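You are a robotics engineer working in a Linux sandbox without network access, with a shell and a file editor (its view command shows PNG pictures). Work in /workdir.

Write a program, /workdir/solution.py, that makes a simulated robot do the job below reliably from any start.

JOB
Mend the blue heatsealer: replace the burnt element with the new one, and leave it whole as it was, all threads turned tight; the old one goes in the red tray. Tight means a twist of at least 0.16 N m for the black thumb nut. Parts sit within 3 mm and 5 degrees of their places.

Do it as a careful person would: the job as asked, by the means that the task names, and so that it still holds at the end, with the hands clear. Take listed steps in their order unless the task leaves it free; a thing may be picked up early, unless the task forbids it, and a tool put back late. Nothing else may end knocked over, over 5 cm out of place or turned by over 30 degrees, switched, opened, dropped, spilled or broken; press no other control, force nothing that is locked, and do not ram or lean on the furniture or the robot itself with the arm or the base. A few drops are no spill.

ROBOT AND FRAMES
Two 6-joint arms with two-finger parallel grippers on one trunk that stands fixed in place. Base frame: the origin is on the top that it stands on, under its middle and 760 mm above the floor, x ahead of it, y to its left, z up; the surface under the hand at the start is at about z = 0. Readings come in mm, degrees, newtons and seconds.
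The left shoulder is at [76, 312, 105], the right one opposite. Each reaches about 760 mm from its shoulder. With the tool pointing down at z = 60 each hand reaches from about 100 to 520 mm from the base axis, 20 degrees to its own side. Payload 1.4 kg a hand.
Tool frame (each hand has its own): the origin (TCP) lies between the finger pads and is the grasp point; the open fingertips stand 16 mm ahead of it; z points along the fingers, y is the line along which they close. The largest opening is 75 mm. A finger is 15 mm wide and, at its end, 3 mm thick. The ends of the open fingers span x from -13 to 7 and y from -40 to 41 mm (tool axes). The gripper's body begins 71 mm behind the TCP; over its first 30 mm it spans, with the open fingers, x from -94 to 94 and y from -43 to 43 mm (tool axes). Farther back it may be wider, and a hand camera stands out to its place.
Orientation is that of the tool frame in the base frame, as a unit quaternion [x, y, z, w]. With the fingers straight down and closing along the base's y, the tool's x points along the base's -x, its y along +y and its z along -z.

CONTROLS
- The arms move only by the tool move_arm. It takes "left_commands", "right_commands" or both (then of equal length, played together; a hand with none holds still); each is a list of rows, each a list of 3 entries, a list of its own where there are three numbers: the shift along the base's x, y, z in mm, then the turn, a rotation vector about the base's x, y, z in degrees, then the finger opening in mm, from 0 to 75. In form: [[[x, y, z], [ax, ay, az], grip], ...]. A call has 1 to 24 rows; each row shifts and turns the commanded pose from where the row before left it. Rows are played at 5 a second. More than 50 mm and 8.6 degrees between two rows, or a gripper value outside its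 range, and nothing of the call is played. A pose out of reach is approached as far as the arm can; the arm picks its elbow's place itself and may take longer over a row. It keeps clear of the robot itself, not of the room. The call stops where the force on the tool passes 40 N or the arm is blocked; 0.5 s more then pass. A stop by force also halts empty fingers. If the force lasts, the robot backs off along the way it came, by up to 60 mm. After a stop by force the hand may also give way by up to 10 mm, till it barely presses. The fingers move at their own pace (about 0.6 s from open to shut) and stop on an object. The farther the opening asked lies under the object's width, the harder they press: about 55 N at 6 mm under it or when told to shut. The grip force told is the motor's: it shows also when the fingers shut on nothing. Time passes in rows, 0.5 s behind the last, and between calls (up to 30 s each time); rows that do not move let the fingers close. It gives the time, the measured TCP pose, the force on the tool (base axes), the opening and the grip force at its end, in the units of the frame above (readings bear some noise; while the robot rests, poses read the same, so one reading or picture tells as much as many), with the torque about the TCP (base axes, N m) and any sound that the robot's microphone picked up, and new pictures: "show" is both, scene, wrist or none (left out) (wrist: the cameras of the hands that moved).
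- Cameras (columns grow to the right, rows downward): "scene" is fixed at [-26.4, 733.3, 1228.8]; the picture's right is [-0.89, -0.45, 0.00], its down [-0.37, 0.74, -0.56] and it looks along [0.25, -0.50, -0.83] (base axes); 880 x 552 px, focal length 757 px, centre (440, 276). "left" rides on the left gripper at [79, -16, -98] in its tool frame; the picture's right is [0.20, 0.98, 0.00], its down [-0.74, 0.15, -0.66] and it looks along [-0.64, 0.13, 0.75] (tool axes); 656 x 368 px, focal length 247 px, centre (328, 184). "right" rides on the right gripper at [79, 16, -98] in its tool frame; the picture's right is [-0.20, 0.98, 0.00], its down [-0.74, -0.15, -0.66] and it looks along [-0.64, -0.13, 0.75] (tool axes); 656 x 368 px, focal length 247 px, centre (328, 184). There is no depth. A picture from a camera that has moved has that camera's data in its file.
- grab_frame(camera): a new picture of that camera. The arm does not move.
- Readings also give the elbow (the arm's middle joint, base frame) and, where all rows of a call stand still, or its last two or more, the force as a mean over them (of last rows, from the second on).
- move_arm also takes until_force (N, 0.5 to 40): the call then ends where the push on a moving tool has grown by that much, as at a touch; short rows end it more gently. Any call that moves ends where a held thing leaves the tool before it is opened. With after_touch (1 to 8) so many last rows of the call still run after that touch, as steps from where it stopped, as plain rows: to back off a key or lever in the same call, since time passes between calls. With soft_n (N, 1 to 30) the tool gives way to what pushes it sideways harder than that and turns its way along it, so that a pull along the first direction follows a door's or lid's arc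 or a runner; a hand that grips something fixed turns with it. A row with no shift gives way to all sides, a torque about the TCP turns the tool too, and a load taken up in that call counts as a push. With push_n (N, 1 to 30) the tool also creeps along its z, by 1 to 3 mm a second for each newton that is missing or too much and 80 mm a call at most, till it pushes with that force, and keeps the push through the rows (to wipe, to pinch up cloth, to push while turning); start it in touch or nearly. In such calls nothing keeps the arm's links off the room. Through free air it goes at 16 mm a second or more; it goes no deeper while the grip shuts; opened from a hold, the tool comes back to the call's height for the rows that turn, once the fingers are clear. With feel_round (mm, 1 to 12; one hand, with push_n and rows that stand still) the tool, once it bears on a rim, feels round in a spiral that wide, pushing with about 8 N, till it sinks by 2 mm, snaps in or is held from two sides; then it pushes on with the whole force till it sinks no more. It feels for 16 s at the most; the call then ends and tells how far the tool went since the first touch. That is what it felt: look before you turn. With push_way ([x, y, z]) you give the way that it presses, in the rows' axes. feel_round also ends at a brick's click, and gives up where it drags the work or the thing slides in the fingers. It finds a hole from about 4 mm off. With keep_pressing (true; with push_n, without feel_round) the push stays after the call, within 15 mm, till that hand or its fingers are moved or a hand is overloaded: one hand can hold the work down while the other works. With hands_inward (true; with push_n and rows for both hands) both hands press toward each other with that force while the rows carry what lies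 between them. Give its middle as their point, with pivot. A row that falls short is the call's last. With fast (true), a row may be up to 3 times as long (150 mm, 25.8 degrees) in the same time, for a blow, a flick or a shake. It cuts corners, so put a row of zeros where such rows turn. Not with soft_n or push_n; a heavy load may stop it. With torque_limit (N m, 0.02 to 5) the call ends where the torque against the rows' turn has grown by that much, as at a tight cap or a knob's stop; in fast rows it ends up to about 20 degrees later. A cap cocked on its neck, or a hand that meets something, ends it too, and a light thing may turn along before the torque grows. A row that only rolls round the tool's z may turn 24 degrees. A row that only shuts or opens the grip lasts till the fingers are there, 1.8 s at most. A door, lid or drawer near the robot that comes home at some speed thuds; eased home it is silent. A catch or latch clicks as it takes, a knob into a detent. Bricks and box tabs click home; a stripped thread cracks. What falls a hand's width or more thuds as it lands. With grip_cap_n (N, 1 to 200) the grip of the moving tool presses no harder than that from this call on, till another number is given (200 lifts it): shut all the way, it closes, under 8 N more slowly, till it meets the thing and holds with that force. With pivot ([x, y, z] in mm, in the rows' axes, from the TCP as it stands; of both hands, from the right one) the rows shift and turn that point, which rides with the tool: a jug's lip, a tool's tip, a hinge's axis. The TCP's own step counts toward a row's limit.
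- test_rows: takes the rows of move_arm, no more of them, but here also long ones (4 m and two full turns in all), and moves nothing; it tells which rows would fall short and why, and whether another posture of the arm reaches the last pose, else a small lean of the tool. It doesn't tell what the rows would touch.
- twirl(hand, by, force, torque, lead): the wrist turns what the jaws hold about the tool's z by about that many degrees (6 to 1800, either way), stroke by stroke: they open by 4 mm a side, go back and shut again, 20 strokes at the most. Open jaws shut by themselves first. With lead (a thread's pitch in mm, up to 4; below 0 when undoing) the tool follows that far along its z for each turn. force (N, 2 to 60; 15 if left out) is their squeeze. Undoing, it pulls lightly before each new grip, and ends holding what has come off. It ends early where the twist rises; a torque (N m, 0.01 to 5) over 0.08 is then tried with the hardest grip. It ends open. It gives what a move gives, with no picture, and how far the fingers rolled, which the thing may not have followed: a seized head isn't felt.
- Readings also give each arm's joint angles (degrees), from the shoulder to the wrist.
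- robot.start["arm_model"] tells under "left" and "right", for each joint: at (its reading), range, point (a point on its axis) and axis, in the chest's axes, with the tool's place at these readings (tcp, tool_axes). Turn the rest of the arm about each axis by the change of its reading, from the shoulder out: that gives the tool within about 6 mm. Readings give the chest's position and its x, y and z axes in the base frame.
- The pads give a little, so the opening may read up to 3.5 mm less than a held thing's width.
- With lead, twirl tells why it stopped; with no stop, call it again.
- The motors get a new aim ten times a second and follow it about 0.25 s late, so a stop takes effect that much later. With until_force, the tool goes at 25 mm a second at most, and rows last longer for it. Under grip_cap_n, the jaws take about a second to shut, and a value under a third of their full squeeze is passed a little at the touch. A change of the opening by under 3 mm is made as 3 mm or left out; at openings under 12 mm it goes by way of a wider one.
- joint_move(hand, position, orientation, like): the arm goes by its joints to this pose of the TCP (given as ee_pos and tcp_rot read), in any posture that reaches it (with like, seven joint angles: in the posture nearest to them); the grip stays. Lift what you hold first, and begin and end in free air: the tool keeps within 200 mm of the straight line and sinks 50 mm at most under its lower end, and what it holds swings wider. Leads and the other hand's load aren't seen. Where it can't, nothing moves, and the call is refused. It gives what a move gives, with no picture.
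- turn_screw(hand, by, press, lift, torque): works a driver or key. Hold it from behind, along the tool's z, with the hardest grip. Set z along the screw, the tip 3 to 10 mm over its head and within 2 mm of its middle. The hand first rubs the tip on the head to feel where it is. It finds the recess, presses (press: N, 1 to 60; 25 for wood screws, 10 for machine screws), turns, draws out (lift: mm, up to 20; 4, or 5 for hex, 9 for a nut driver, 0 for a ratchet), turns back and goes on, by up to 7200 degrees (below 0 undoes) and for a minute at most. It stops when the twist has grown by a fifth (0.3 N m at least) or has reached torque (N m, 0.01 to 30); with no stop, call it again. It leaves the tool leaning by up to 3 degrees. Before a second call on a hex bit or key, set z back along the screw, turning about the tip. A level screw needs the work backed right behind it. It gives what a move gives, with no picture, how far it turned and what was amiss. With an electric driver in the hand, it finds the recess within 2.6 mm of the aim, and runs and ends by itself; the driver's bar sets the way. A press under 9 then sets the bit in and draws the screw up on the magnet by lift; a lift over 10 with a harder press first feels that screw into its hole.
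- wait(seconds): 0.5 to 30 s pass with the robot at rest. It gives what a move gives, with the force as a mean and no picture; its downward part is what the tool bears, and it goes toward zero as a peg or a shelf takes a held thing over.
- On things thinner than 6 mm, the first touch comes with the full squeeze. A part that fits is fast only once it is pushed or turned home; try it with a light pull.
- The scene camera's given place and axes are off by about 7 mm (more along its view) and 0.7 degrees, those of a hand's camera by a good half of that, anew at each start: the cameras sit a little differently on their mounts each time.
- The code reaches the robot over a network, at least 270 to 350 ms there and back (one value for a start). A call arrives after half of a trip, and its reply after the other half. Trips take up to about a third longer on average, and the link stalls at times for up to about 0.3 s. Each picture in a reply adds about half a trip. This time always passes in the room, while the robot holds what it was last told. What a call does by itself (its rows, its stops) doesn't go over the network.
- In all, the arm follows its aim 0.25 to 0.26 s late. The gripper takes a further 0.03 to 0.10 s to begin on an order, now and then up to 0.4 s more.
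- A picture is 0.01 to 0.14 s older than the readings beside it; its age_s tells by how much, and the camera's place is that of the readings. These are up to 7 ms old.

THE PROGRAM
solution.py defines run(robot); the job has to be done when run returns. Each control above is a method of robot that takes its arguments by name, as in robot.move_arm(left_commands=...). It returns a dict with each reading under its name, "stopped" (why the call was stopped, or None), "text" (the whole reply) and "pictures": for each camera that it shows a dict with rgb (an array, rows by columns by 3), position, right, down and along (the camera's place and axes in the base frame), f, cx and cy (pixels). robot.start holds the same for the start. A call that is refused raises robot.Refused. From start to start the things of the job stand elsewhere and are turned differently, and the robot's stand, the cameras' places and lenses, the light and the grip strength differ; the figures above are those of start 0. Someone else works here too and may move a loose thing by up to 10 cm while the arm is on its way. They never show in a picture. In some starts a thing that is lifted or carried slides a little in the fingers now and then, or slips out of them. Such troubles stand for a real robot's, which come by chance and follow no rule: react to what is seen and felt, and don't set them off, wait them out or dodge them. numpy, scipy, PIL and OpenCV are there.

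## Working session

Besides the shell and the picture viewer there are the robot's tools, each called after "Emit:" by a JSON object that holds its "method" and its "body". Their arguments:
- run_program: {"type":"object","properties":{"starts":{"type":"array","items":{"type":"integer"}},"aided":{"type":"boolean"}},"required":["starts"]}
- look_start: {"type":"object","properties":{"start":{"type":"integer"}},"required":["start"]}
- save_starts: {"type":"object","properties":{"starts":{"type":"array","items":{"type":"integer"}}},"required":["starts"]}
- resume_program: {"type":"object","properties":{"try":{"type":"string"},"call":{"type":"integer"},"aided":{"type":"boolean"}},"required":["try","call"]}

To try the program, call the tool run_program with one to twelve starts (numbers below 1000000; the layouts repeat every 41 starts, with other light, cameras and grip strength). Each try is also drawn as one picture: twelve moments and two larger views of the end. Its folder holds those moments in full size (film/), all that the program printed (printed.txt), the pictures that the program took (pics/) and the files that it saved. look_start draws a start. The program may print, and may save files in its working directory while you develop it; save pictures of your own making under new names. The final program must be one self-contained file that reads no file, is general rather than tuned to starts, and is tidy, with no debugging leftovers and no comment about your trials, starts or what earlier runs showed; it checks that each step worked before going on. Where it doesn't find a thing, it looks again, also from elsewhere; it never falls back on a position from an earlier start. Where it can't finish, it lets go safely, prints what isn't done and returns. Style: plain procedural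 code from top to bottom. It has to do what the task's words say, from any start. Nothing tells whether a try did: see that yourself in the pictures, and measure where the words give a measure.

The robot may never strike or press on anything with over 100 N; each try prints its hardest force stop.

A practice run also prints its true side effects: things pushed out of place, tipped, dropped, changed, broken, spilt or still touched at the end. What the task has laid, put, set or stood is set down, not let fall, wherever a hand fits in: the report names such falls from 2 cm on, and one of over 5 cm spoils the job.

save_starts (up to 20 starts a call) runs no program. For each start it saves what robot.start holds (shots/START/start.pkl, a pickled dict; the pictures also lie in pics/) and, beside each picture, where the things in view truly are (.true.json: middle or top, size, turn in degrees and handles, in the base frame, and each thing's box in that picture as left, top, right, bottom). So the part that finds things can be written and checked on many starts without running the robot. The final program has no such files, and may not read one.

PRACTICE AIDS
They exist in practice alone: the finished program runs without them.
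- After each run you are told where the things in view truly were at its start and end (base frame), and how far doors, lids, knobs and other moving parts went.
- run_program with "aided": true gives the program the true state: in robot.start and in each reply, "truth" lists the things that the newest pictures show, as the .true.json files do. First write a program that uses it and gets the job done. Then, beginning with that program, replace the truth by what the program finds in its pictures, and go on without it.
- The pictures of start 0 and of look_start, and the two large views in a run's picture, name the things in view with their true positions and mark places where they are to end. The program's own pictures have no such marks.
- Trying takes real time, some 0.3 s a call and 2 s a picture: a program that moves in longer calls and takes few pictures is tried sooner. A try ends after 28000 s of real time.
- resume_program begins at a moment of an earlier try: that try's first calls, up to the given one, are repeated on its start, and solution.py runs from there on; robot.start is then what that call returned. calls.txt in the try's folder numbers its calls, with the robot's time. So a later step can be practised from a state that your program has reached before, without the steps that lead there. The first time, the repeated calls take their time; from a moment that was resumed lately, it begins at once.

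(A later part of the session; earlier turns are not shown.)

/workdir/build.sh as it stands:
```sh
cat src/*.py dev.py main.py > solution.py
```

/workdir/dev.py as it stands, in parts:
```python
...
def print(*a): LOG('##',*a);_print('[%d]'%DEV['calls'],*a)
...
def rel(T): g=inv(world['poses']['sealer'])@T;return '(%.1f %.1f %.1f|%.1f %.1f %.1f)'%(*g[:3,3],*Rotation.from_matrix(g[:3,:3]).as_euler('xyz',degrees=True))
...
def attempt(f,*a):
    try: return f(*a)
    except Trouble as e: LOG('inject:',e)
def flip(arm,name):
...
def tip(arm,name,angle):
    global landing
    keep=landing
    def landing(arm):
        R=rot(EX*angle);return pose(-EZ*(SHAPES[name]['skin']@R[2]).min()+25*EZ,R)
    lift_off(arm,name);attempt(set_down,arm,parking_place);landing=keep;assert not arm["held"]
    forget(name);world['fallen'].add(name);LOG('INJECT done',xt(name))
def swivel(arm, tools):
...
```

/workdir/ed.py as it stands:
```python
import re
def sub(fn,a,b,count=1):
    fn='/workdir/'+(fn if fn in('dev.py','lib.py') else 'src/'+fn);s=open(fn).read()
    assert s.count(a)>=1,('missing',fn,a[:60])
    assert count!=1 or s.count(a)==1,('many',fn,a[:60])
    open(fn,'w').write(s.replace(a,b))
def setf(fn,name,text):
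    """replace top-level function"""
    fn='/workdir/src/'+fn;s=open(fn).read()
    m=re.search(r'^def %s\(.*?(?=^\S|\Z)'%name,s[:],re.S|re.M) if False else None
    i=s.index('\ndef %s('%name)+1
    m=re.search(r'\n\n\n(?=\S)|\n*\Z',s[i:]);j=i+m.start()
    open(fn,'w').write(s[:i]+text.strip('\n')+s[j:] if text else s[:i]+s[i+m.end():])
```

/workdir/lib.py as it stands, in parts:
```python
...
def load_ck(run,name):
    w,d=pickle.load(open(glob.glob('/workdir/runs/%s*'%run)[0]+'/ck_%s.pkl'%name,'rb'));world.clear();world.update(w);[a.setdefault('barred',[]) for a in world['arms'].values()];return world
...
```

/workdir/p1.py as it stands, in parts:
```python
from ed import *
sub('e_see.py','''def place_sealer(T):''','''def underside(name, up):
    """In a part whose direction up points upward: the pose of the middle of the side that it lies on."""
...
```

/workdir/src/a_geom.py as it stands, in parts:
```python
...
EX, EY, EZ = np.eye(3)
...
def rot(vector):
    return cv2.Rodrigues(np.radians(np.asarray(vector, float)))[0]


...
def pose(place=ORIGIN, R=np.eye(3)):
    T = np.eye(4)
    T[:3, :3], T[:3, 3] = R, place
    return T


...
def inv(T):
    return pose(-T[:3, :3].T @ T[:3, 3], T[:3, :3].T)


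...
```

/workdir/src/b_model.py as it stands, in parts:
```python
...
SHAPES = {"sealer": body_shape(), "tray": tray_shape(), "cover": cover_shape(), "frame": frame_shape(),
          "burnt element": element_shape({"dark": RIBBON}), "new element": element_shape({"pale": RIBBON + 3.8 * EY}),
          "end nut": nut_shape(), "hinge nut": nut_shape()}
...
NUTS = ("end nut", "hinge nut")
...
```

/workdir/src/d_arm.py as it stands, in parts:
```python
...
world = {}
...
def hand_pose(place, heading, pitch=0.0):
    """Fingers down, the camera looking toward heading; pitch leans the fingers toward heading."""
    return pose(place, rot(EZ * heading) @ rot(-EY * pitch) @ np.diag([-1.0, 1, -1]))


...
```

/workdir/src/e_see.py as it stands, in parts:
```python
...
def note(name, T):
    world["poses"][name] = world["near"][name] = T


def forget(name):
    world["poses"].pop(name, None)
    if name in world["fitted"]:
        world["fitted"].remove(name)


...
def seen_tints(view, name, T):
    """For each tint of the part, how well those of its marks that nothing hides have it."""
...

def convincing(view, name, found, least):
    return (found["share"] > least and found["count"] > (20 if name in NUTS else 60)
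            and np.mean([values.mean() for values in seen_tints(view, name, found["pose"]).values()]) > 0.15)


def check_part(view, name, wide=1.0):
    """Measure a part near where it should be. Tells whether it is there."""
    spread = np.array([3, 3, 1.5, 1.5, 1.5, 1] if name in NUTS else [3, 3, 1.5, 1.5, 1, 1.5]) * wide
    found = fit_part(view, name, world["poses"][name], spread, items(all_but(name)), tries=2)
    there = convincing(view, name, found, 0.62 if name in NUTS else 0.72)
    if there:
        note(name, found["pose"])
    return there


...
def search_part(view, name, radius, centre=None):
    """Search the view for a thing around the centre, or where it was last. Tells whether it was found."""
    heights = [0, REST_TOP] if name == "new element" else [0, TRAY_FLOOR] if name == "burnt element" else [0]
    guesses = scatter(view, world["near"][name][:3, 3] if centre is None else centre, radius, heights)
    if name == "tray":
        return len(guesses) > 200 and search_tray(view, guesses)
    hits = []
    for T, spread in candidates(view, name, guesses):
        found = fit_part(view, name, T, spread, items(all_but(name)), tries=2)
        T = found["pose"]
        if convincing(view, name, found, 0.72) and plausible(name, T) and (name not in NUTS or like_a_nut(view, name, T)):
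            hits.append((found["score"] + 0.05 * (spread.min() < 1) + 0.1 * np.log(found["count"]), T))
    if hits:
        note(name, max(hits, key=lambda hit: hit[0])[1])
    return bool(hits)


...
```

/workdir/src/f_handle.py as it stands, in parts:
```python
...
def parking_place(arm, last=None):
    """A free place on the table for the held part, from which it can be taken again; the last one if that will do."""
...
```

Emit:
{"method": "resume_program", "body": {"try": "037_start39", "call": 240, "aided": true}}

```text
start 39: the program ran to its end; ended at 879 s after 197 calls; force stops 0; side effects: none; picture: runs/040_start39/film.png
truly, at the start (base frame, mm): element middle [260.0, -130.0, 18.0], turned -90.0 degrees; brown element cover middle [400.0, 38.0, 65.0], turned -90.0 degrees; clamp frame middle [400.0, 38.0, 68.0], turned -90.0 degrees; black thumb nut middle [400.0, 152.0, 73.0], turned -90.0 degrees; black thumb nut middle [400.0, -76.0, 73.0], turned -90.0 degrees; burnt element middle [400.0, 38.0, 64.0], turned -90.0 degrees; scrap tray top [440.0, -270.0, 4.0], turned 0.0 degrees; red tray middle [440.0, -270.0, 11.0], turned 0.0 degrees; blue heatsealer middle [394.0, 154.0, 167.0], turned -90.0 degrees; leaflet middle [655.0, 19.0, 133.0], turned -89.0 degrees; filled white mailer middle [427.0, 841.0, 23.0], turned 90.0 degrees
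truly, at the end (base frame, mm): element middle [400.0, 38.0, 64.0], turned -90.0 degrees; brown element cover middle [204.0, -115.0, 5.0], turned 93.0 degrees; clamp frame middle [233.0, 132.0, 6.0], turned -90.0 degrees; black thumb nut middle [305.0, 224.0, 8.0], turned -89.0 degrees; black thumb nut middle [390.0, -152.0, 8.0], turned -10.0 degrees; burnt element middle [440.0, -270.0, 8.0], turned -180.0 degrees; scrap tray top [440.0, -270.0, 4.0], turned 0.0 degrees; red tray middle [440.0, -270.0, 11.0], turned 0.0 degrees; blue heatsealer middle [394.0, 153.0, 167.0], turned -90.0 degrees; filled white mailer middle [427.0, 841.0, 23.0], turned 90.0 degrees
[297] trouble: the new element is not where it was
[437] Traceback (most recent call last):
  File "solution.py", line 2058, in run
    if not persist(step,world['arms'][hand],name): print('NOT DONE',index);break
           ~~~~~~~^^^^^^^^^^^^^^^^^^^^^^^^^^^^^^^
  File "solution.py", line 2047, in persist
    j[1](arm);arm=arm0
    ~~~~^^^^^
  File "solution.py", line 2100, in <lambda>
    RESUME=('037_start39',6);LAST=8;INJECT={6:('right',lambda arm:flip(arm,'new element')),7:('right',lambda arm:flip(arm,'cover')),8:('right',lambda arm:flip(arm,'frame'))}
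                                                                                                                 ~~~~^^^^^^^^^^^^^
  File "solution.py", line 2081, in flip
    swivel(a,tools);a['hold']=inv(tools[-1])@base@side;note(name,base@side);attempt(release,a)
    ~~~~~~^^^^^^^^^
  File "solution.py", line 2098, in swivel
    for k in range(12,len(tools),3): go(arm,*tools[k:k+3],pace=8,free=False);show(min(k+2,len(tools)-1))
                                     ~~^^^^^^^^^^^^^^^^^^^^^^^^^^^^^^^^^^^^^
  File "solution.py", line 773, in go
    return drive(arm, [reach(arm, T) for T in poses], **options)
  File "solution.py", line 750, in drive
    reply = send(arm, lead(arm, stops, arm["command"], pace, min(7.0, pace / 3)), **options)
  File "solution.py", line 2003, in g
    r=f(*a,**k);m=after(r,b,*a,**k)
  File "solution.py", line 714, in send
    check_hold(arm, reply["stopped"] or "")
    ~~~~~~~~~~^^^^^^^^^^^^^^^^^^^^^^^^^^^^^
  File "solution.py", line 731, in check_hold
    raise Trouble("the %s slipped out of the fingers" % name)
<run_path>.Trouble: the cover slipped out of the fingers
```

```bash
cd /workdir && grep -E "swivel|SEARCH|##|INJECT|inject|TURNED|=====|<|False|took" runs/040_start39/log.txt | cut -c1-170 | head -90
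```

```text
[252|522]   took new element opening 10.8 {10 calls}
[268|548]   took new element opening 11.1 {7 calls}
[271|0]     swivel a=108 off [-1. -1.  0. -0.  0. -0.] F [ 0.7 -0.1  0.7] o 11.1 g 56 [([216.0, -30.0, 104.0], 90.0, 108)]
[273|0]     swivel a=120 off [-3.  0.  5.  0. -2.  1.] F [0.  1.3 1.4] o 11.1 g 57 [([217.0, -73.0, 94.0], 84.0, 109)]
[275|0]     swivel a=120 off [-2. -0.  5.  0. -2.  1.] F [0.2 1.1 1.8] o 11.7 g 12 [([217.0, -73.0, 94.0], 85.0, 109)]
[277|0]     swivel a=138 off [ 2.  3.  6.  2. -0. -0.] F [-0.3  0.4  0.2] o 11.8 g 12 [([219.0, -99.0, 76.0], 89.0, 132)]
[279|0]     swivel a=156 off [ 1.  4.  4.  1. -0. -0.] F [ 0.2 -0.9  0.5] o 11.7 g 12 [([217.0, -123.0, 50.0], 89.0, 152)]
[281|0]     swivel a=174 off [-0.  4.  0.  1.  0.  0.] F [-1.  -0.5  0.6] o 11.7 g 12 [([215.0, -139.0, 19.0], 90.0, 171)]
[283|0]     swivel a=180 off [-0.  3.  1.  1.  0.  0.] F [-1.3  1.   3.3] o 11.7 g 11 [([215.0, -145.0, 10.0], 90.0, 177)]
[287|583] INJECT done right [([215.0, -145.0, 4.0], 89.0, 180)]
[287|583] ===== fit the new element
[289|588]     SEARCH new element (-182.7 185.2 7.4|179.9 0.1 -0.8) [([215.0, -145.0, 4.0], 89.0, 180)] {6s cpu}
[291|598]     SEARCH new element (-182.8 185.5 7.6|179.9 -0.1 -0.6) [([215.0, -145.0, 4.0], 89.0, 180)] {6s cpu}
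[297|618]     check new element False 1.00 n59 (-183.4 185.9 7.7|179.8 -0.1 -0.8) [([215.0, -145.0, 4.0], 89.0, 180)]
[297|618]     check new element False 1.00 n59 (-183.3 186.0 8.2|179.7 0.3 -0.8) [([215.0, -145.0, 4.0], 89.0, 180)]
[297|618]     SEARCH new element None [([215.0, -145.0, 4.0], 89.0, 180)] {6s cpu}
[297|618] ## trouble: the new element is not where it was
[301|632]     SEARCH new element (-182.6 184.7 6.7|-179.8 -0.2 -0.5) [([215.0, -145.0, 4.0], 89.0, 180)] {7s cpu}
[303|642]     SEARCH new element (-182.8 184.8 7.0|179.2 0.1 -0.7) [([215.0, -145.0, 4.0], 89.0, 180)] {7s cpu}
[315|671]   took new element opening 11.1 {8 calls}
[318|0]     swivel a=108 off [ 1. -0.  0. -0.  0. -0.] F [ 0.5  0.8 -0.6] o 11.1 g 57 [([218.0, -42.0, 104.0], -91.0, 72)]
[320|0]     swivel a=120 off [ 0. -0.  5.  0. -2.  1.] F [0.6 1.1 0.5] o 11.1 g 56 [([219.0, -86.0, 94.0], -96.0, 71)]
[322|0]     swivel a=120 off [ 1. -0.  6.  0. -1.  0.] F [-0.5  0.3 -1. ] o 11.7 g 12 [([220.0, -86.0, 95.0], -96.0, 71)]
[324|0]     swivel a=138 off [ 2.  2.  7.  2. -0. -1.] F [0.3 0.3 0.5] o 11.8 g 12 [([219.0, -113.0, 76.0], -92.0, 48)]
[326|0]     swivel a=156 off [ 2.  4.  3.  1. -0. -0.] F [ 0.  -0.9  1.7] o 11.7 g 12 [([218.0, -135.0, 49.0], -91.0, 28)]
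[328|0]     swivel a=174 off [ 2.  4.  1.  1.  0. -0.] F [0.1 1.3 0.2] o 11.7 g 12 [([217.0, -152.0, 19.0], -91.0, 9)]
[330|0]     swivel a=180 off [ 1.  2.  1.  1. -0.  0.] F [0.1 1.5 3.1] o 11.7 g 12 [([216.0, -159.0, 10.0], -91.0, 3)]
[334|706]   TURNED True (-201.5 184.2 1.9|0.4 0.7 -1.1) {29 calls}
[345|720]   took new element opening 10.8 {9 calls}
[364|749]       creep False want [ 0.1  0.  11.2 -0.1 -0.  18.2] got [-0.6 -0.3  8.  -0.7  0.2 14.9] F [-1.2 -0.7 -0.3] {3 calls}
[368|753]       creep False want [ 0.1  0.   6.5 -0.1 -0.  13.5] got [-0.5  0.2  5.6 -0.7  0.1 12.2] F [-0.1 -0.3  0.3] {3 calls}
[372|758]       creep False want [ 0.  -0.   6.5 -0.   0.  11.2] got [ 0.1 -0.3  6.7 -0.  -0.4 12. ] F [-0.8 -1.5 -0.9] {3 calls}
[376|762]       creep False want [ 0.   0.   6.5  0.  -0.   6.5] got [-0.7  0.2  7.2 -0.7 -0.2  6.7] F [-1.4 -1.2 -1.3] {3 calls}
[380|767]       creep False want [ 0.   0.   4.3  0.  -0.   4.3] got [-0.8 -0.1  4.5 -0.8 -0.4  4. ] F [-0.7 -0.7 -1.1] {3 calls}
[385|772]       creep False want [ 0.  0.  0.  0. -0.  0.] got [-0.3 -0.4  0.2 -0.3 -0.3  0.8] F [-1.3 -0.7  0.5] {3 calls}
[399|795]   took cover opening 16.6 {8 calls}
[424|852]   took cover opening 16.8 {16 calls}
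[427|0]     swivel a=108 off [ 0. -1. -0. -0.  0. -0.] F [ 0.1  0.6 -0.2] o 16.8 g 57 [([200.0, -36.0, 92.0], 88.0, 109)]
[429|0]     swivel a=120 off [ 1.  1.  3.  0. -1. -0.] F [0.5 1.4 1.1] o 16.8 g 57 [([202.0, -73.0, 81.0], 84.0, 109)]
[431|0]     swivel a=120 off [ 0.  0.  3.  0. -1. -0.] F [1.1 0.6 1.5] o 17.3 g 14 [([201.0, -73.0, 81.0], 84.0, 109)]
[433|0]     swivel a=138 off [ 3.  3.  6.  2. -0. -0.] F [-0.6 -0.9  1.3] o 17.5 g 12 [([203.0, -98.0, 68.0], 89.0, 130)]
[435|0]     swivel a=156 off [ 2.  3.  3.  1. -1. -0.] F [ 0.5 -0.9  0.3] o 17.5 g 12 [([202.0, -114.0, 44.0], 89.0, 152)]
[436|878]    <stopped in row 8 (right hand): the held thing left the tool; the commanded pose is now the measured one>
[437|879] ## Traceback (most recent call last):
  File "solution.py", line 2100, in <lambda>
    RESUME=('037_start39',6);LAST=8;INJECT={6:('right',lambda arm:flip(arm,'new element')),7:('right',lambda arm:flip(arm,'cover')),8:('right',lambda arm:flip(arm,'frame'
    swivel(a,tools);a['hold']=inv(tools[-1])@base@side;note(name,base@side);attempt(release,a)
  File "solution.py", line 2098, in swivel
    for k in range(12,len(tools),3): go(arm,*tools[k:k+3],pace=8,free=False);show(min(k+2,len(tools)-1))
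<run_path>.Trouble: the cover slipped out of the fingers
```

```bash
cd /workdir && python - <<'EOF'
from ed import *
setf('e_see.py','convincing','''
def convincing(view, name, found, share, count):
    return (found["share"] > share and found["count"] > (20 if name in NUTS else count)
            and np.mean([values.mean() for values in seen_tints(view, name, found["pose"]).values()]) > 0.15)
''')
sub('e_see.py','convincing(view, name, found, 0.62 if name in NUTS else 0.72)','convincing(view, name, found, 0.62 if name in NUTS else 0.72, 40)')
sub('e_see.py','convincing(view, name, found, 0.72) and','convincing(view, name, found, 0.72, 60) and')
sub('dev.py',"swivel(a,tools);a['hold']=inv(tools[-1])@base@side;note(name,base@side);attempt(release,a)\n","attempt(swivel,a,tools);a['hold']=inv(tools[-1])@base@side;note(name,base@side);attempt(release if a['held'] else withdraw,a)\n")
EOF
cat > main.py <<'EOF'
RESUME=('037_start39',6);LAST=8;INJECT={6:('right',lambda arm:tip(arm,'new element',-75)),7:('right',lambda arm:flip(arm,'cover')),8:('right',lambda arm:flip(arm,'frame'))}
CAP=1900
EOF
sh build.sh; cat > t51.py <<'EOF'
from lib import *
for ck,name in(('6','new element'),):
  for angle in (-75,75,-65,65):
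    load_ck('037_start39',ck);arm=world['arms']['right']
    def landing(arm):
        R=rot(EX*angle);return pose(-EZ*(SHAPES[name]['skin']@R[2]).min()+25*EZ,R)
    forget(name);arm.update(held=name,hold=inv(hand_pose((-45,0,18.3),0,20)),width=12)
    try: print(angle,rel(parking_place(arm)))
    except Trouble as e: print(angle,e)
EOF
python t51.py
```

```text
-75 (-170.0 185.0 0.0|0.0 0.0 0.0)
75 (-170.0 185.0 0.0|0.0 0.0 0.0)
-65 (-170.0 185.0 0.0|0.0 0.0 0.0)
65 (-170.0 185.0 0.0|0.0 0.0 0.0)
```

```bash
cd /workdir && sed -i 's/^    forget(name);arm.update/    import lib;lib.landing=landing\n    forget(name);arm.update/' t51.py && python t51.py
```

```text
-75 there is no free place for the new element
75 there is no free place for the new element
-65 (-380.0 85.0 30.3|-65.0 0.0 -90.0)
65 there is no free place for the new element
```

```bash
cd /workdir && sed -i "s/'new element',-75/'new element',-65/" main.py && sh build.sh
```

```text
(no output)
```

Emit:
{"method": "resume_program", "body": {"try": "037_start39", "call": 240, "aided": true}}

```text
start 39: the program ran to its end; ended at 1596 s after 501 calls; force stops 0; side effects: none; picture: runs/041_start39/film.png
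truly, at the start (base frame, mm): element middle [260.0, -130.0, 18.0], turned -90.0 degrees; brown element cover middle [400.0, 38.0, 65.0], turned -90.0 degrees; clamp frame middle [400.0, 38.0, 68.0], turned -90.0 degrees; black thumb nut middle [400.0, 152.0, 73.0], turned -90.0 degrees; black thumb nut middle [400.0, -76.0, 73.0], turned -90.0 degrees; burnt element middle [400.0, 38.0, 64.0], turned -90.0 degrees; scrap tray top [440.0, -270.0, 4.0], turned 0.0 degrees; red tray middle [440.0, -270.0, 11.0], turned 0.0 degrees; blue heatsealer middle [394.0, 154.0, 167.0], turned -90.0 degrees; leaflet middle [655.0, 19.0, 133.0], turned -89.0 degrees; filled white mailer middle [427.0, 841.0, 23.0], turned 90.0 degrees
truly, at the end (base frame, mm): element middle [400.0, 38.0, 64.0], turned 90.0 degrees; brown element cover middle [399.0, 37.0, 65.0], turned -90.0 degrees; clamp frame middle [400.0, 37.0, 68.0], turned -90.0 degrees; black thumb nut middle [305.0, 224.0, 8.0], turned -89.0 degrees; black thumb nut middle [390.0, -152.0, 8.0], turned -10.0 degrees; burnt element middle [440.0, -270.0, 8.0], turned -180.0 degrees; blue heatsealer middle [394.0, 153.0, 167.0], turned -90.0 degrees; leaflet middle [655.0, 19.0, 133.0], turned -89.0 degrees; red tray middle [440.0, -270.0, 11.0], turned 0.0 degrees; filled white mailer middle [427.0, 841.0, 23.0], turned 90.0 degrees
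[272] trouble: the new element has to be gripped anew
[374] trouble: the new element did not stay where it was put
[420] trouble: the new element is nowhere to be seen
[518] trouble: the cover slipped out of the fingers
[741] ALL DONE
```

```bash
cd /workdir && grep -v creep runs/041_start39/log.txt | grep -E "swivel a=1[578]|SEARCH|##|INJECT|inject|TURNED|=====|<|False|took|carried" | cut -c1-170 | head -90
```

```text
[251|521]   took new element opening 10.8 {9 calls}
[253|536]   carried to (-380.0 85.0 30.3|-65.0 0.0 -90.0) at (-377.6 84.6 29.6|-64.3 -0.1 -90.3) {2 calls}
[260|546]     check new element False 0.63 n87 (-375.7 87.9 13.0|-65.2 -0.2 -90.9) [([313.0, -347.0, 4.0], 179.0, 0)]
[260|546]     check new element False 0.73 n106 (-380.5 88.6 10.3|-68.0 -0.4 -90.4) [([313.0, -347.0, 4.0], 179.0, 0)]
[260|546]     SEARCH new element (-387.3 83.0 7.4|-179.6 -0.0 -90.8) [([313.0, -347.0, 4.0], 179.0, 0)] {7s cpu}
[260|546] inject: the new element did not stay where it was put
[260|546] INJECT done [([313.0, -347.0, 4.0], 179.0, 0)]
[260|546] ===== fit the new element
[262|558]     SEARCH new element (-389.3 99.3 7.3|90.5 -0.1 89.1) [([313.0, -347.0, 4.0], 179.0, 0)] {6s cpu}
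[264|568]     SEARCH new element (-385.8 86.0 7.1|179.8 -0.1 -91.1) [([313.0, -347.0, 4.0], 179.0, 0)] {7s cpu}
[272|589]   took new element opening 10.8 {6 calls}
[272|589] ## trouble: the new element has to be gripped anew
[274|601]   carried to (-170.0 185.0 7.4|180.0 0.0 0.0) at (-173.1 185.3 17.9|-179.7 0.4 -0.2) {2 calls}
[292|628]   took new element opening 11.1 {8 calls}
[303|0]     swivel a=156 off [ 2.  2.  3.  1. -1.  0.] F [-0.2 -1.2  0.5] o 11.7 g 12 [([218.0, -125.0, 49.0], 90.0, 152)]
[305|0]     swivel a=174 off [ 1.  4.  0.  1. -0.  0.] F [-0.9  0.6 -0.1] o 11.7 g 12 [([216.0, -140.0, 19.0], 90.0, 171)]
[307|0]     swivel a=180 off [ 0.  3.  1.  1. -0.  0.] F [-0.8  0.6  3.4] o 11.7 g 12 [([216.0, -146.0, 10.0], 90.0, 177)]
[311|662]   TURNED True (-189.3 183.8 2.5|0.1 1.5 0.2) {29 calls}
[322|677]   took new element opening 10.8 {9 calls}
[324|685]   carried to (0.0 0.0 78.0|0.0 0.0 0.0) at (-0.1 1.7 87.4|-0.1 -0.2 0.2) {2 calls}
[374|742]     check new element False 0.67 n112 (-0.2 0.5 60.4|0.1 -0.1 -0.0) [([400.0, 38.0, 64.0], 90.0, 180)]
[374|742]     check new element False 0.67 n112 (0.1 0.4 60.1|-0.2 -0.3 -0.0) [([400.0, 38.0, 64.0], 90.0, 180)]
[374|742]     SEARCH new element None [([400.0, 38.0, 64.0], 90.0, 180)]
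[374|742] ## trouble: the new element did not stay where it was put
[376|748]     SEARCH new element None [([400.0, 38.0, 64.0], 90.0, 180)]
[378|753]     SEARCH new element None [([400.0, 38.0, 64.0], 90.0, 180)]
[380|760]     SEARCH new element None [([400.0, 38.0, 64.0], 90.0, 180)]
[382|766]     SEARCH new element None [([400.0, 38.0, 64.0], 90.0, 180)] {6s cpu}
[384|775]     SEARCH new element None [([400.0, 38.0, 64.0], 90.0, 180)] {5s cpu}
[386|784]     SEARCH new element None [([400.0, 38.0, 64.0], 90.0, 180)] {5s cpu}
[388|792]     SEARCH new element None [([400.0, 38.0, 64.0], 90.0, 180)] {6s cpu}
[390|802]     SEARCH new element None [([400.0, 38.0, 64.0], 90.0, 180)] {6s cpu}
[392|811]     SEARCH new element None [([400.0, 38.0, 64.0], 90.0, 180)] {6s cpu}
[394|820]     SEARCH new element None [([400.0, 38.0, 64.0], 90.0, 180)] {7s cpu}
[396|829]     SEARCH new element None [([400.0, 38.0, 64.0], 90.0, 180)] {6s cpu}
[398|840]     SEARCH new element None [([400.0, 38.0, 64.0], 90.0, 180)] {6s cpu}
[400|851]     SEARCH new element None [([400.0, 38.0, 64.0], 90.0, 180)] {7s cpu}
[402|862]     SEARCH new element None [([400.0, 38.0, 64.0], 90.0, 180)] {7s cpu}
[404|874]     SEARCH new element None [([400.0, 38.0, 64.0], 90.0, 180)] {6s cpu}
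[406|886]     SEARCH new element None [([400.0, 38.0, 64.0], 90.0, 180)] {7s cpu}
[408|898]     SEARCH new element None [([400.0, 38.0, 64.0], 90.0, 180)] {7s cpu}
[410|910]     SEARCH new element None [([400.0, 38.0, 64.0], 90.0, 180)] {7s cpu}
[412|920]     SEARCH new element None [([400.0, 38.0, 64.0], 90.0, 180)] {6s cpu}
[414|930]     SEARCH new element None [([400.0, 38.0, 64.0], 90.0, 180)] {7s cpu}
[416|941]     SEARCH new element None [([400.0, 38.0, 64.0], 90.0, 180)] {7s cpu}
[418|951]     SEARCH new element None [([400.0, 38.0, 64.0], 90.0, 180)] {7s cpu}
[420|961]     SEARCH new element None [([400.0, 38.0, 64.0], 90.0, 180)] {7s cpu}
[420|961] ## trouble: the new element is nowhere to be seen
[422|973]     SEARCH new element None [([400.0, 38.0, 64.0], 90.0, 180)] {5s cpu}
[424|982]     SEARCH new element None [([400.0, 38.0, 64.0], 90.0, 180)] {5s cpu}
[426|993]     SEARCH new element None [([400.0, 38.0, 64.0], 90.0, 180)] {5s cpu}
[428|1002]     SEARCH new element None [([400.0, 38.0, 64.0], 90.0, 180)] {5s cpu}
[430|1011]     SEARCH new element (0.5 -1.0 59.1|-1.8 -0.6 0.7) [([400.0, 38.0, 64.0], 90.0, 180)] {5s cpu}
[432|1020]     SEARCH new element (-1.1 0.4 60.2|0.7 1.3 -179.0) [([400.0, 38.0, 64.0], 90.0, 180)] {5s cpu}
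[447|1050]   took cover opening 16.6 {11 calls}
[448|1074]   carried to (-140.0 200.0 0.0|0.0 0.0 0.0) at (-140.3 199.6 12.3|0.2 -0.1 0.2) {1 calls}
[472|1106]   took cover opening 16.8 {16 calls}
[483|0]     swivel a=156 off [ 0.  2.  3.  1. -1. -0.] F [-0.2 -0.8  0.5] o 17.5 g 12 [([201.0, -116.0, 44.0], 90.0, 152)]
[484|1132]    <stopped in row 8 (right hand): the held thing left the tool; the commanded pose is now the measured one>
[485|1133] inject: the cover slipped out of the fingers
[487|1136] INJECT done right [([203.0, -117.0, 5.0], 94.0, 180)]
[487|1136] ===== fit the cover
[489|1141]     SEARCH cover (-154.1 195.4 8.6|180.0 -0.2 -176.2) [([203.0, -117.0, 5.0], 94.0, 180)] {5s cpu}
[491|1149]     SEARCH cover (-154.7 195.8 9.8|180.0 0.1 -176.2) [([203.0, -117.0, 5.0], 94.0, 180)] {5s cpu}
[507|1181]   took cover opening 38.9 {12 calls}
[517|1204]    <stopped in row 9 (right hand): the held thing left the tool; the commanded pose is now the measured one>
[518|1205] ## trouble: the cover slipped out of the fingers
[520|1211]     SEARCH cover (-151.5 189.4 0.4|-0.1 0.1 4.4) [([210.0, -113.0, 5.0], -86.0, 0)] {5s cpu}
[522|1219]     SEARCH cover (-150.3 189.0 -0.3|-0.6 -0.5 -176.0) [([210.0, -113.0, 5.0], -86.0, 0)] {5s cpu}
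[532|1241]   took cover opening 16.5 {8 calls}
[534|1250]   carried to (0.0 0.3 73.5|0.0 0.0 -0.0) at (-1.5 1.6 82.7|0.4 -0.5 0.1) {2 calls}
[573|1302]   took frame opening 47.3 {6 calls}
[574|1307]   carried to (95.0 188.0 0.0|0.0 0.0 0.0) at (90.6 187.2 6.2|0.4 1.1 -0.2) {1 calls}
[600|1352]   took frame opening 46.9 {16 calls}
[609|1374]    <stopped in row 12 (left hand): the held thing left the tool; the commanded pose is now the measured one>
[610|1375] inject: the frame slipped out of the fingers
[610|1375] INJECT done left [([222.0, 54.0, 84.0], 80.0, 137)]
[610|1375] ===== fit the frame
[614|1388]     SEARCH frame (37.4 173.2 11.8|179.3 -0.1 -10.4) [([227.0, 75.0, 6.0], 80.0, 180)] {5s cpu}
[616|1397]     SEARCH frame (36.6 173.7 12.4|-179.9 -0.4 -10.2) [([227.0, 75.0, 6.0], 80.0, 180)] {6s cpu}
[638|1445]   took frame opening 47.3 {16 calls}
[650|0]     swivel a=156 off [ 1. -2.  0. -1.  0. -0.] F [1.  0.2 0.8] o 47.9 g 11 [([221.0, 42.0, 62.0], -101.0, 26)]
[652|0]     swivel a=174 off [-1. -1. -2. -0.  1. -0.] F [ 1.2 -0.7 -0.9] o 47.8 g 12 [([223.0, 64.0, 23.0], -101.0, 8)]
[654|0]     swivel a=180 off [-1. -1.  1. -0.  0. -0.] F [-0.9 -0.5  7. ] o 47.8 g 11 [([224.0, 71.0, 12.0], -101.0, 2)]
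[658|1482]   TURNED True (33.2 175.7 0.1|-0.3 0.1 169.7) {40 calls} {5s cpu}
[670|1508]   took frame opening 47.3 {9 calls}
[671|1515]   carried to (0.0 0.0 83.5|0.0 0.0 0.0) at (-1.2 -0.5 89.0|0.3 0.2 -0.0) {1 calls}
[741|1596] ## ALL DONE
```

```bash
cd /workdir && wc -l src/*.py dev.py main.py && cat src/a_geom.py src/b_model.py
```

```text
    83 src/a_geom.py
   149 src/b_model.py
   232 src/c_vision.py
   103 src/c_z_search.py
   240 src/d_arm.py
   174 src/e_plan.py
   234 src/e_see.py
   406 src/f_handle.py
   128 src/g_nut.py
   207 src/h_job.py
   143 dev.py
     2 main.py
  2101 total
"""Mend the blue heatsealer: swap its burnt element for the new one.

The hand cameras are matched against edge models of the sealer and its parts. That gives the
parts' poses and, from the sealer, the gap between each arm's readings and its true pose.
Lengths are in mm and angles in degrees. A pose is a 4 x 4 matrix in the base frame. A twist is
a shift and a rotation vector about a given point.
"""
from itertools import product

import cv2
import numpy as np
from scipy.spatial.distance import cdist
from scipy.spatial.transform import Rotation

EX, EY, EZ = np.eye(3)
ORIGIN = np.zeros(3)


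class Trouble(Exception):
    """A step did not work."""


# ---------------------------------------------------------------- geometry

def rot(vector):
    return cv2.Rodrigues(np.radians(np.asarray(vector, float)))[0]


def rotvec(R):
    return Rotation.from_matrix(R).as_rotvec(degrees=True)


def pose(place=ORIGIN, R=np.eye(3)):
    T = np.eye(4)
    T[:3, :3], T[:3, 3] = R, place
    return T


def flat(x, y, z=0.0, yaw=0.0):
    return pose((x, y, z), rot(EZ * yaw))


def inv(T):
    return pose(-T[:3, :3].T @ T[:3, 3], T[:3, :3].T)


def apply(T, points):
    return np.asarray(points) @ T[:3, :3].T + T[:3, 3]


def unit(v):
    return v / np.maximum(np.linalg.norm(v, axis=-1, keepdims=True), 1e-9)


def twist(x, centre):
    R = rot(x[3:])
    return pose(centre + x[:3] - R @ centre, R)


def gap(A, B):
    """The twist about B's origin that takes pose B to pose A."""
    return np.r_[A[:3, 3] - B[:3, 3], rotvec(A[:3, :3] @ B[:3, :3].T)]


def raised(T, height):
    return pose(EZ * height) @ T


def level(T):
    return flat(*T[:3, 3], yaw_of(T))


def yaw_of(T):
    return np.degrees(np.arctan2(T[1, 0], T[0, 0]))


def tilt_of(T):
    return np.degrees(np.arccos(np.clip(T[2, 2], -1, 1)))


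def wrap(angle, period=360.0):
    return (angle + period / 2) % period - period / 2

# ---------------------------------------------------------------- shapes
# An edge sample is a row: point, tangent, the normals of its two faces, radius of its rounding.
# A solid hides edges: a box or an upright cylinder, given by its lowest and highest corner.
# Marks are points of a known tint. A part's origin is in the middle of its underside.

def line(a, b, n1, n2, radius=0.0, step=4.0):
    a, b = np.array(a, float), np.array(b, float)
    count = max(3, int(np.linalg.norm(b - a) / step))
    along = (np.arange(count)[:, None] + 0.5) / count
    return np.c_[a + (b - a) * along, np.tile(np.r_[unit(b - a), n1, n2, radius], (count, 1))]


def ring(centre, radius, count, facing=EZ, outward=1):
    angle = np.arange(count) * 2 * np.pi / count
    out = np.c_[np.cos(angle), np.sin(angle), 0 * angle]
    return np.c_[centre + radius * out, np.cross(EZ, out), np.tile(facing, (count, 1)), outward * out, 0 * angle]


def rectangle(x, y, z, facing=EZ, outward=1):
    return np.concatenate([np.r_[line((-x, s * y, z), (x, s * y, z), facing, outward * s * EY),
                                 line((s * x, -y, z), (s * x, y, z), facing, outward * s * EX, step=1.5)]
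                           for s in (-1, 1)])


def shaft(x, radius, low, high):
    return np.concatenate([line((x, 0, low), (x, 0, high), a * EX, b * EY, radius, 1.5)
                           for a in (-1, 1) for b in (-1, 1)])


def grid(xs, ys, zs):
    return np.stack(np.meshgrid(xs, ys, zs), -1).reshape(-1, 3).astype(float)


def box(x, y, low, high, x0=0.0, y0=0.0):
    return "box", np.array([x0 - x, y0 - y, low]), np.array([x0 + x, y0 + y, high])


def cylinder(radius, low, high, x0=0.0):
    return ("cylinder",) + box(radius, radius, low, high, x0)[1:]


def shape(edges, solids, marks):
    low, high = np.min([s[1] for s in solids], 0), np.max([s[2] for s in solids], 0)
    return {"edges": np.concatenate(edges), "solids": solids, "marks": marks, "low": low, "high": high,
            "skin": grid(*[np.linspace(a, b, 2 + int((b - a) / 14)) for a, b in zip(low, high)])}


STUD_X, PIN_X, DECK, TRAY_FLOOR, REST_TOP = 114.0, 90.0, 60.0, 4.0, 14.0
DIAL = np.array([-78, 46, 30.8])


def body_shape():
    """x runs toward the hinge and y toward the label; the origin is on the table under the element."""
    r = 5.6
    x0, x1, y, low, high = -132.9 + r, 195.5 - r, 40.1 - r, 4.4 + r, DECK - r
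    edges = [line((x0, -y, high), (x0, y, high), EZ, -EX, r, 3), line((x0, -y, low), (x0, y, low), -EZ, -EX, r),
             line((x1, -y, low), (x1, y, low), -EZ, EX, r)]
    solids = [box(162, 38.3, 6, 58.3, 31), box(158, 34.5, 50, DECK, 31), box(20, 30, DECK, 100, 172)]
    for s in (-1, 1):
        stud, pin = s * STUD_X, s * PIN_X
        edges += [line((x0, s * y, high), (140, s * y, high), EZ, s * EY, r),
                  line((x0, s * y, low), (x1, s * y, low), -EZ, s * EY, r, 8),
                  line((x0, s * y, low), (x0, s * y, high), -EX, s * EY, r, 3),
                  line((x1, s * y, low), (x1, s * y, high), EX, s * EY, r, 5),
                  ring((stud, 0, 62), 7, 20), shaft(stud, 2.45, 65, 75.5), ring((stud, 0, 77.5), 1.5, 8),
                  shaft(pin, 1.9, 60.5, 69.5)]
        solids.append(cylinder(2.3, DECK, 77.5, stud))
    label, socket = pose((44.1, 40.3, 30.8), rot(-90 * EX)), pose((-133.1, 0, 27.3), rot(-90 * EY))
    dial = pose(DIAL - 6 * EY, rot(-90 * EX))
    for T, rows in ((label, rectangle(47.2, 15.4, 0)), (socket, rectangle(9.9, 13.4, 0)),
                    (dial, np.r_[ring((0, 0, 11.5), 11, 20), shaft(0, 11, 3, 10)])):
        if T is not dial:
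            rows[:, 9:12] = EZ
        edges.append(np.c_[apply(T, rows[:, :3]), (rows[:, 3:12].reshape(-1, 3) @ T[:3, :3].T).reshape(-1, 9), rows[:, 12]])
    return shape(edges, solids, {"blue": np.r_[grid(range(-125, 151, 25), (-33, 33), [DECK]), grid([-132], (-28, 28), (15, 45))]})


def frame_shape():
    edges, solids = [rectangle(100, 10.1, 3, outward=-1), rectangle(100, 10.1, 0, -EZ, 0), rectangle(127, 24, 0, -EZ, 0)], []
    for s in (-1, 1):
        edges += [line((s * 127, -24, 3), (s * 127, 24, 3), EZ, s * EX, step=2.5),
                  line((-70, s * 24, 11.7), (70, s * 24, 11.7), EZ, s * EY),
                  line((-70, s * 21.9, 11.7), (70, s * 21.9, 11.7), EZ, -s * EY, step=8),
                  ring((s * STUD_X, 0, 3), 3.1, 12, outward=-1), ring((s * STUD_X, 0, 0), 3.1, 12, -EZ, 0)]
        for e in (-1, 1):
            edges += [line((e * 70, s * 24, 3), (e * 127, s * 24, 3), EZ, s * EY),
                      line((e * 69.7, s * 24, 3), (e * 69.7, s * 24, 11.7), e * EX, s * EY, step=2)]
        solids += [box(70, 1.1, 0, 11.7, 0, s * 22.9), box(127, 6.95, 0, 3, 0, s * 17.05),
                   box(13.5, 24, 0, 3, s * 113.5)]
    return shape(edges, solids, {"plain": grid(range(-120, 121, 30), (-16, 16), [3])})


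def cover_shape():
    edges = [rectangle(84, 8.6, 10)]
    for s in (-1, 1):
        edges += [line((-84, s * 19.9, 2), (84, s * 19.9, 2), EZ, s * EY)]
        edges += [line((-84, s * y, 0), (84, s * y, 0), -EZ, -EZ, step=6) for y in (6.6, 19.9)]
        for e in (-1, 1):
            edges += [line((e * 84, s * 8.6, 2), (e * 84, s * 19.9, 2), EZ, e * EX, step=2),
                      line((e * 84, s * 6.6, 0), (e * 84, s * 19.9, 0), -EZ, -EZ, step=2)]
    return shape(edges, [box(84, 8.6, 0, 10), box(84, 19.9, 0, 2)], {"warm": grid(range(-78, 79, 26), (-14, 0, 14), [2])})


def element_shape(marks):
    edges = [rectangle(97.8, 5.9, 7.4), rectangle(97.8, 5.9, 0, -EZ)]
    for s in (-1, 1):
        edges += [ring((s * PIN_X, 0, 7.4), 2.75, 12, outward=-1), ring((s * PIN_X, 0, 0), 2.75, 12, -EZ, -1),
                  line((s * 82.3, -5.9, 7.4), (s * 82.3, 5.9, 7.4), EZ, EZ, step=2),
                  line((-80, s * 2, 7.7), (80, s * 2, 7.7), EZ, EZ, step=8)]
        edges += [line((s * 97.8, e * 5.9, 0), (s * 97.8, e * 5.9, 7.4), s * EX, e * EY, step=2) for e in (-1, 1)]
    return shape(edges, [box(97.8, 5.9, 0, 7.4)], dict(marks, warm=grid((-95, -85, 85, 95), (-3, 3), [7.4])))


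def nut_shape():
    edges = [ring((0, 0, 16), 12.25, 32), ring((0, 0, 5.3), 12.25, 32, -EZ), shaft(0, 12.4, 6, 15),
             ring((0, 0, 16), 2.55, 12, outward=-1), ring((0, 0, 0), 2.55, 12, -EZ, -1),
             ring((0, 0, 0), 6.5, 20, -EZ, 0), shaft(0, 6.5, 0.5, 4.5)]
    inside = np.concatenate([ring((0, 0, z), radius, 10)[:, :3] for radius, z in ((10.5, 8), (10.5, 13.5), (6, 11))])
    return shape(edges, [cylinder(12.25, 5.3, 16), cylinder(6.5, 0, 5.3)], {"plain": inside, "black": inside})


def tray_shape():
    solids = [box(123, 40.5, 1, TRAY_FLOOR)]
    for s in (-1, 1):
        solids += [box(124, 1, 3, 21, 0, s * 40.5), box(1, 41.5, 3, 21, s * 123)]
    return shape([rectangle(124, 41.5, 21)], solids, {"red": grid(range(-115, 116, 23), (-34, 34), [20])})


TRAY_HULL = np.r_[grid((-125, 125), (-35, 35), (3, 21)), grid((-118, 118), (-42.5, 42.5), (3, 21))]
RIBBON = grid(range(-70, 71, 20), [0], [7.4])
SHAPES = {"sealer": body_shape(), "tray": tray_shape(), "cover": cover_shape(), "frame": frame_shape(),
          "burnt element": element_shape({"dark": RIBBON}), "new element": element_shape({"pale": RIBBON + 3.8 * EY}),
          "end nut": nut_shape(), "hinge nut": nut_shape()}
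SEATS = {"burnt element": flat(0, 0, DECK), "new element": flat(0, 0, DECK), "cover": flat(0, 0, DECK),
         "frame": flat(0, 0, DECK + 2), "end nut": flat(-STUD_X, 0, DECK + 5), "hinge nut": flat(STUD_X, 0, DECK + 5)}
NUTS = ("end nut", "hinge nut")
# Where a part is gripped: its width there, and the grasp point's height and place along it.
GRIPS = {"frame": (48, 18.5, -50), "cover": (17, 20, -45), "burnt element": (12, 18.3, -45),
         "new element": (12, 18.3, -45), "end nut": (24.5, 23.5, 0), "hinge nut": (24.5, 23.5, 0)}

# The outlines of the right hand's shut fingers as its camera sees them, and that camera's mount,
# in the tool frame. The left hand is the mirror image.
FINGERS = (np.array([[4.71, -25.37, -64.17], [6.81, -23.08, -49.73], [6.56, -7.8, -12.49], [6.37, -3.14, 14.93],
                     [5.56, -0.56, 14.81], [-6.05, -0.04, 13.17], [-48.35, -2.47, -34.11]]),
           np.array([[-57.63, 2.34, -45.32], [-9.05, -0.79, 9.75], [4.55, -0.19, 16.2], [6.26, 2.29, 15.25],
                     [6.35, 7.22, -12.55], [6.31, 24.94, -54.71], [6.17, 24.97, -62.33], [-41.98, 24.05, -63.06]]))
MOUNT = pose((78.62, 16.3, -98.21), rot((-29.499, -36.235, 96.816)))
```

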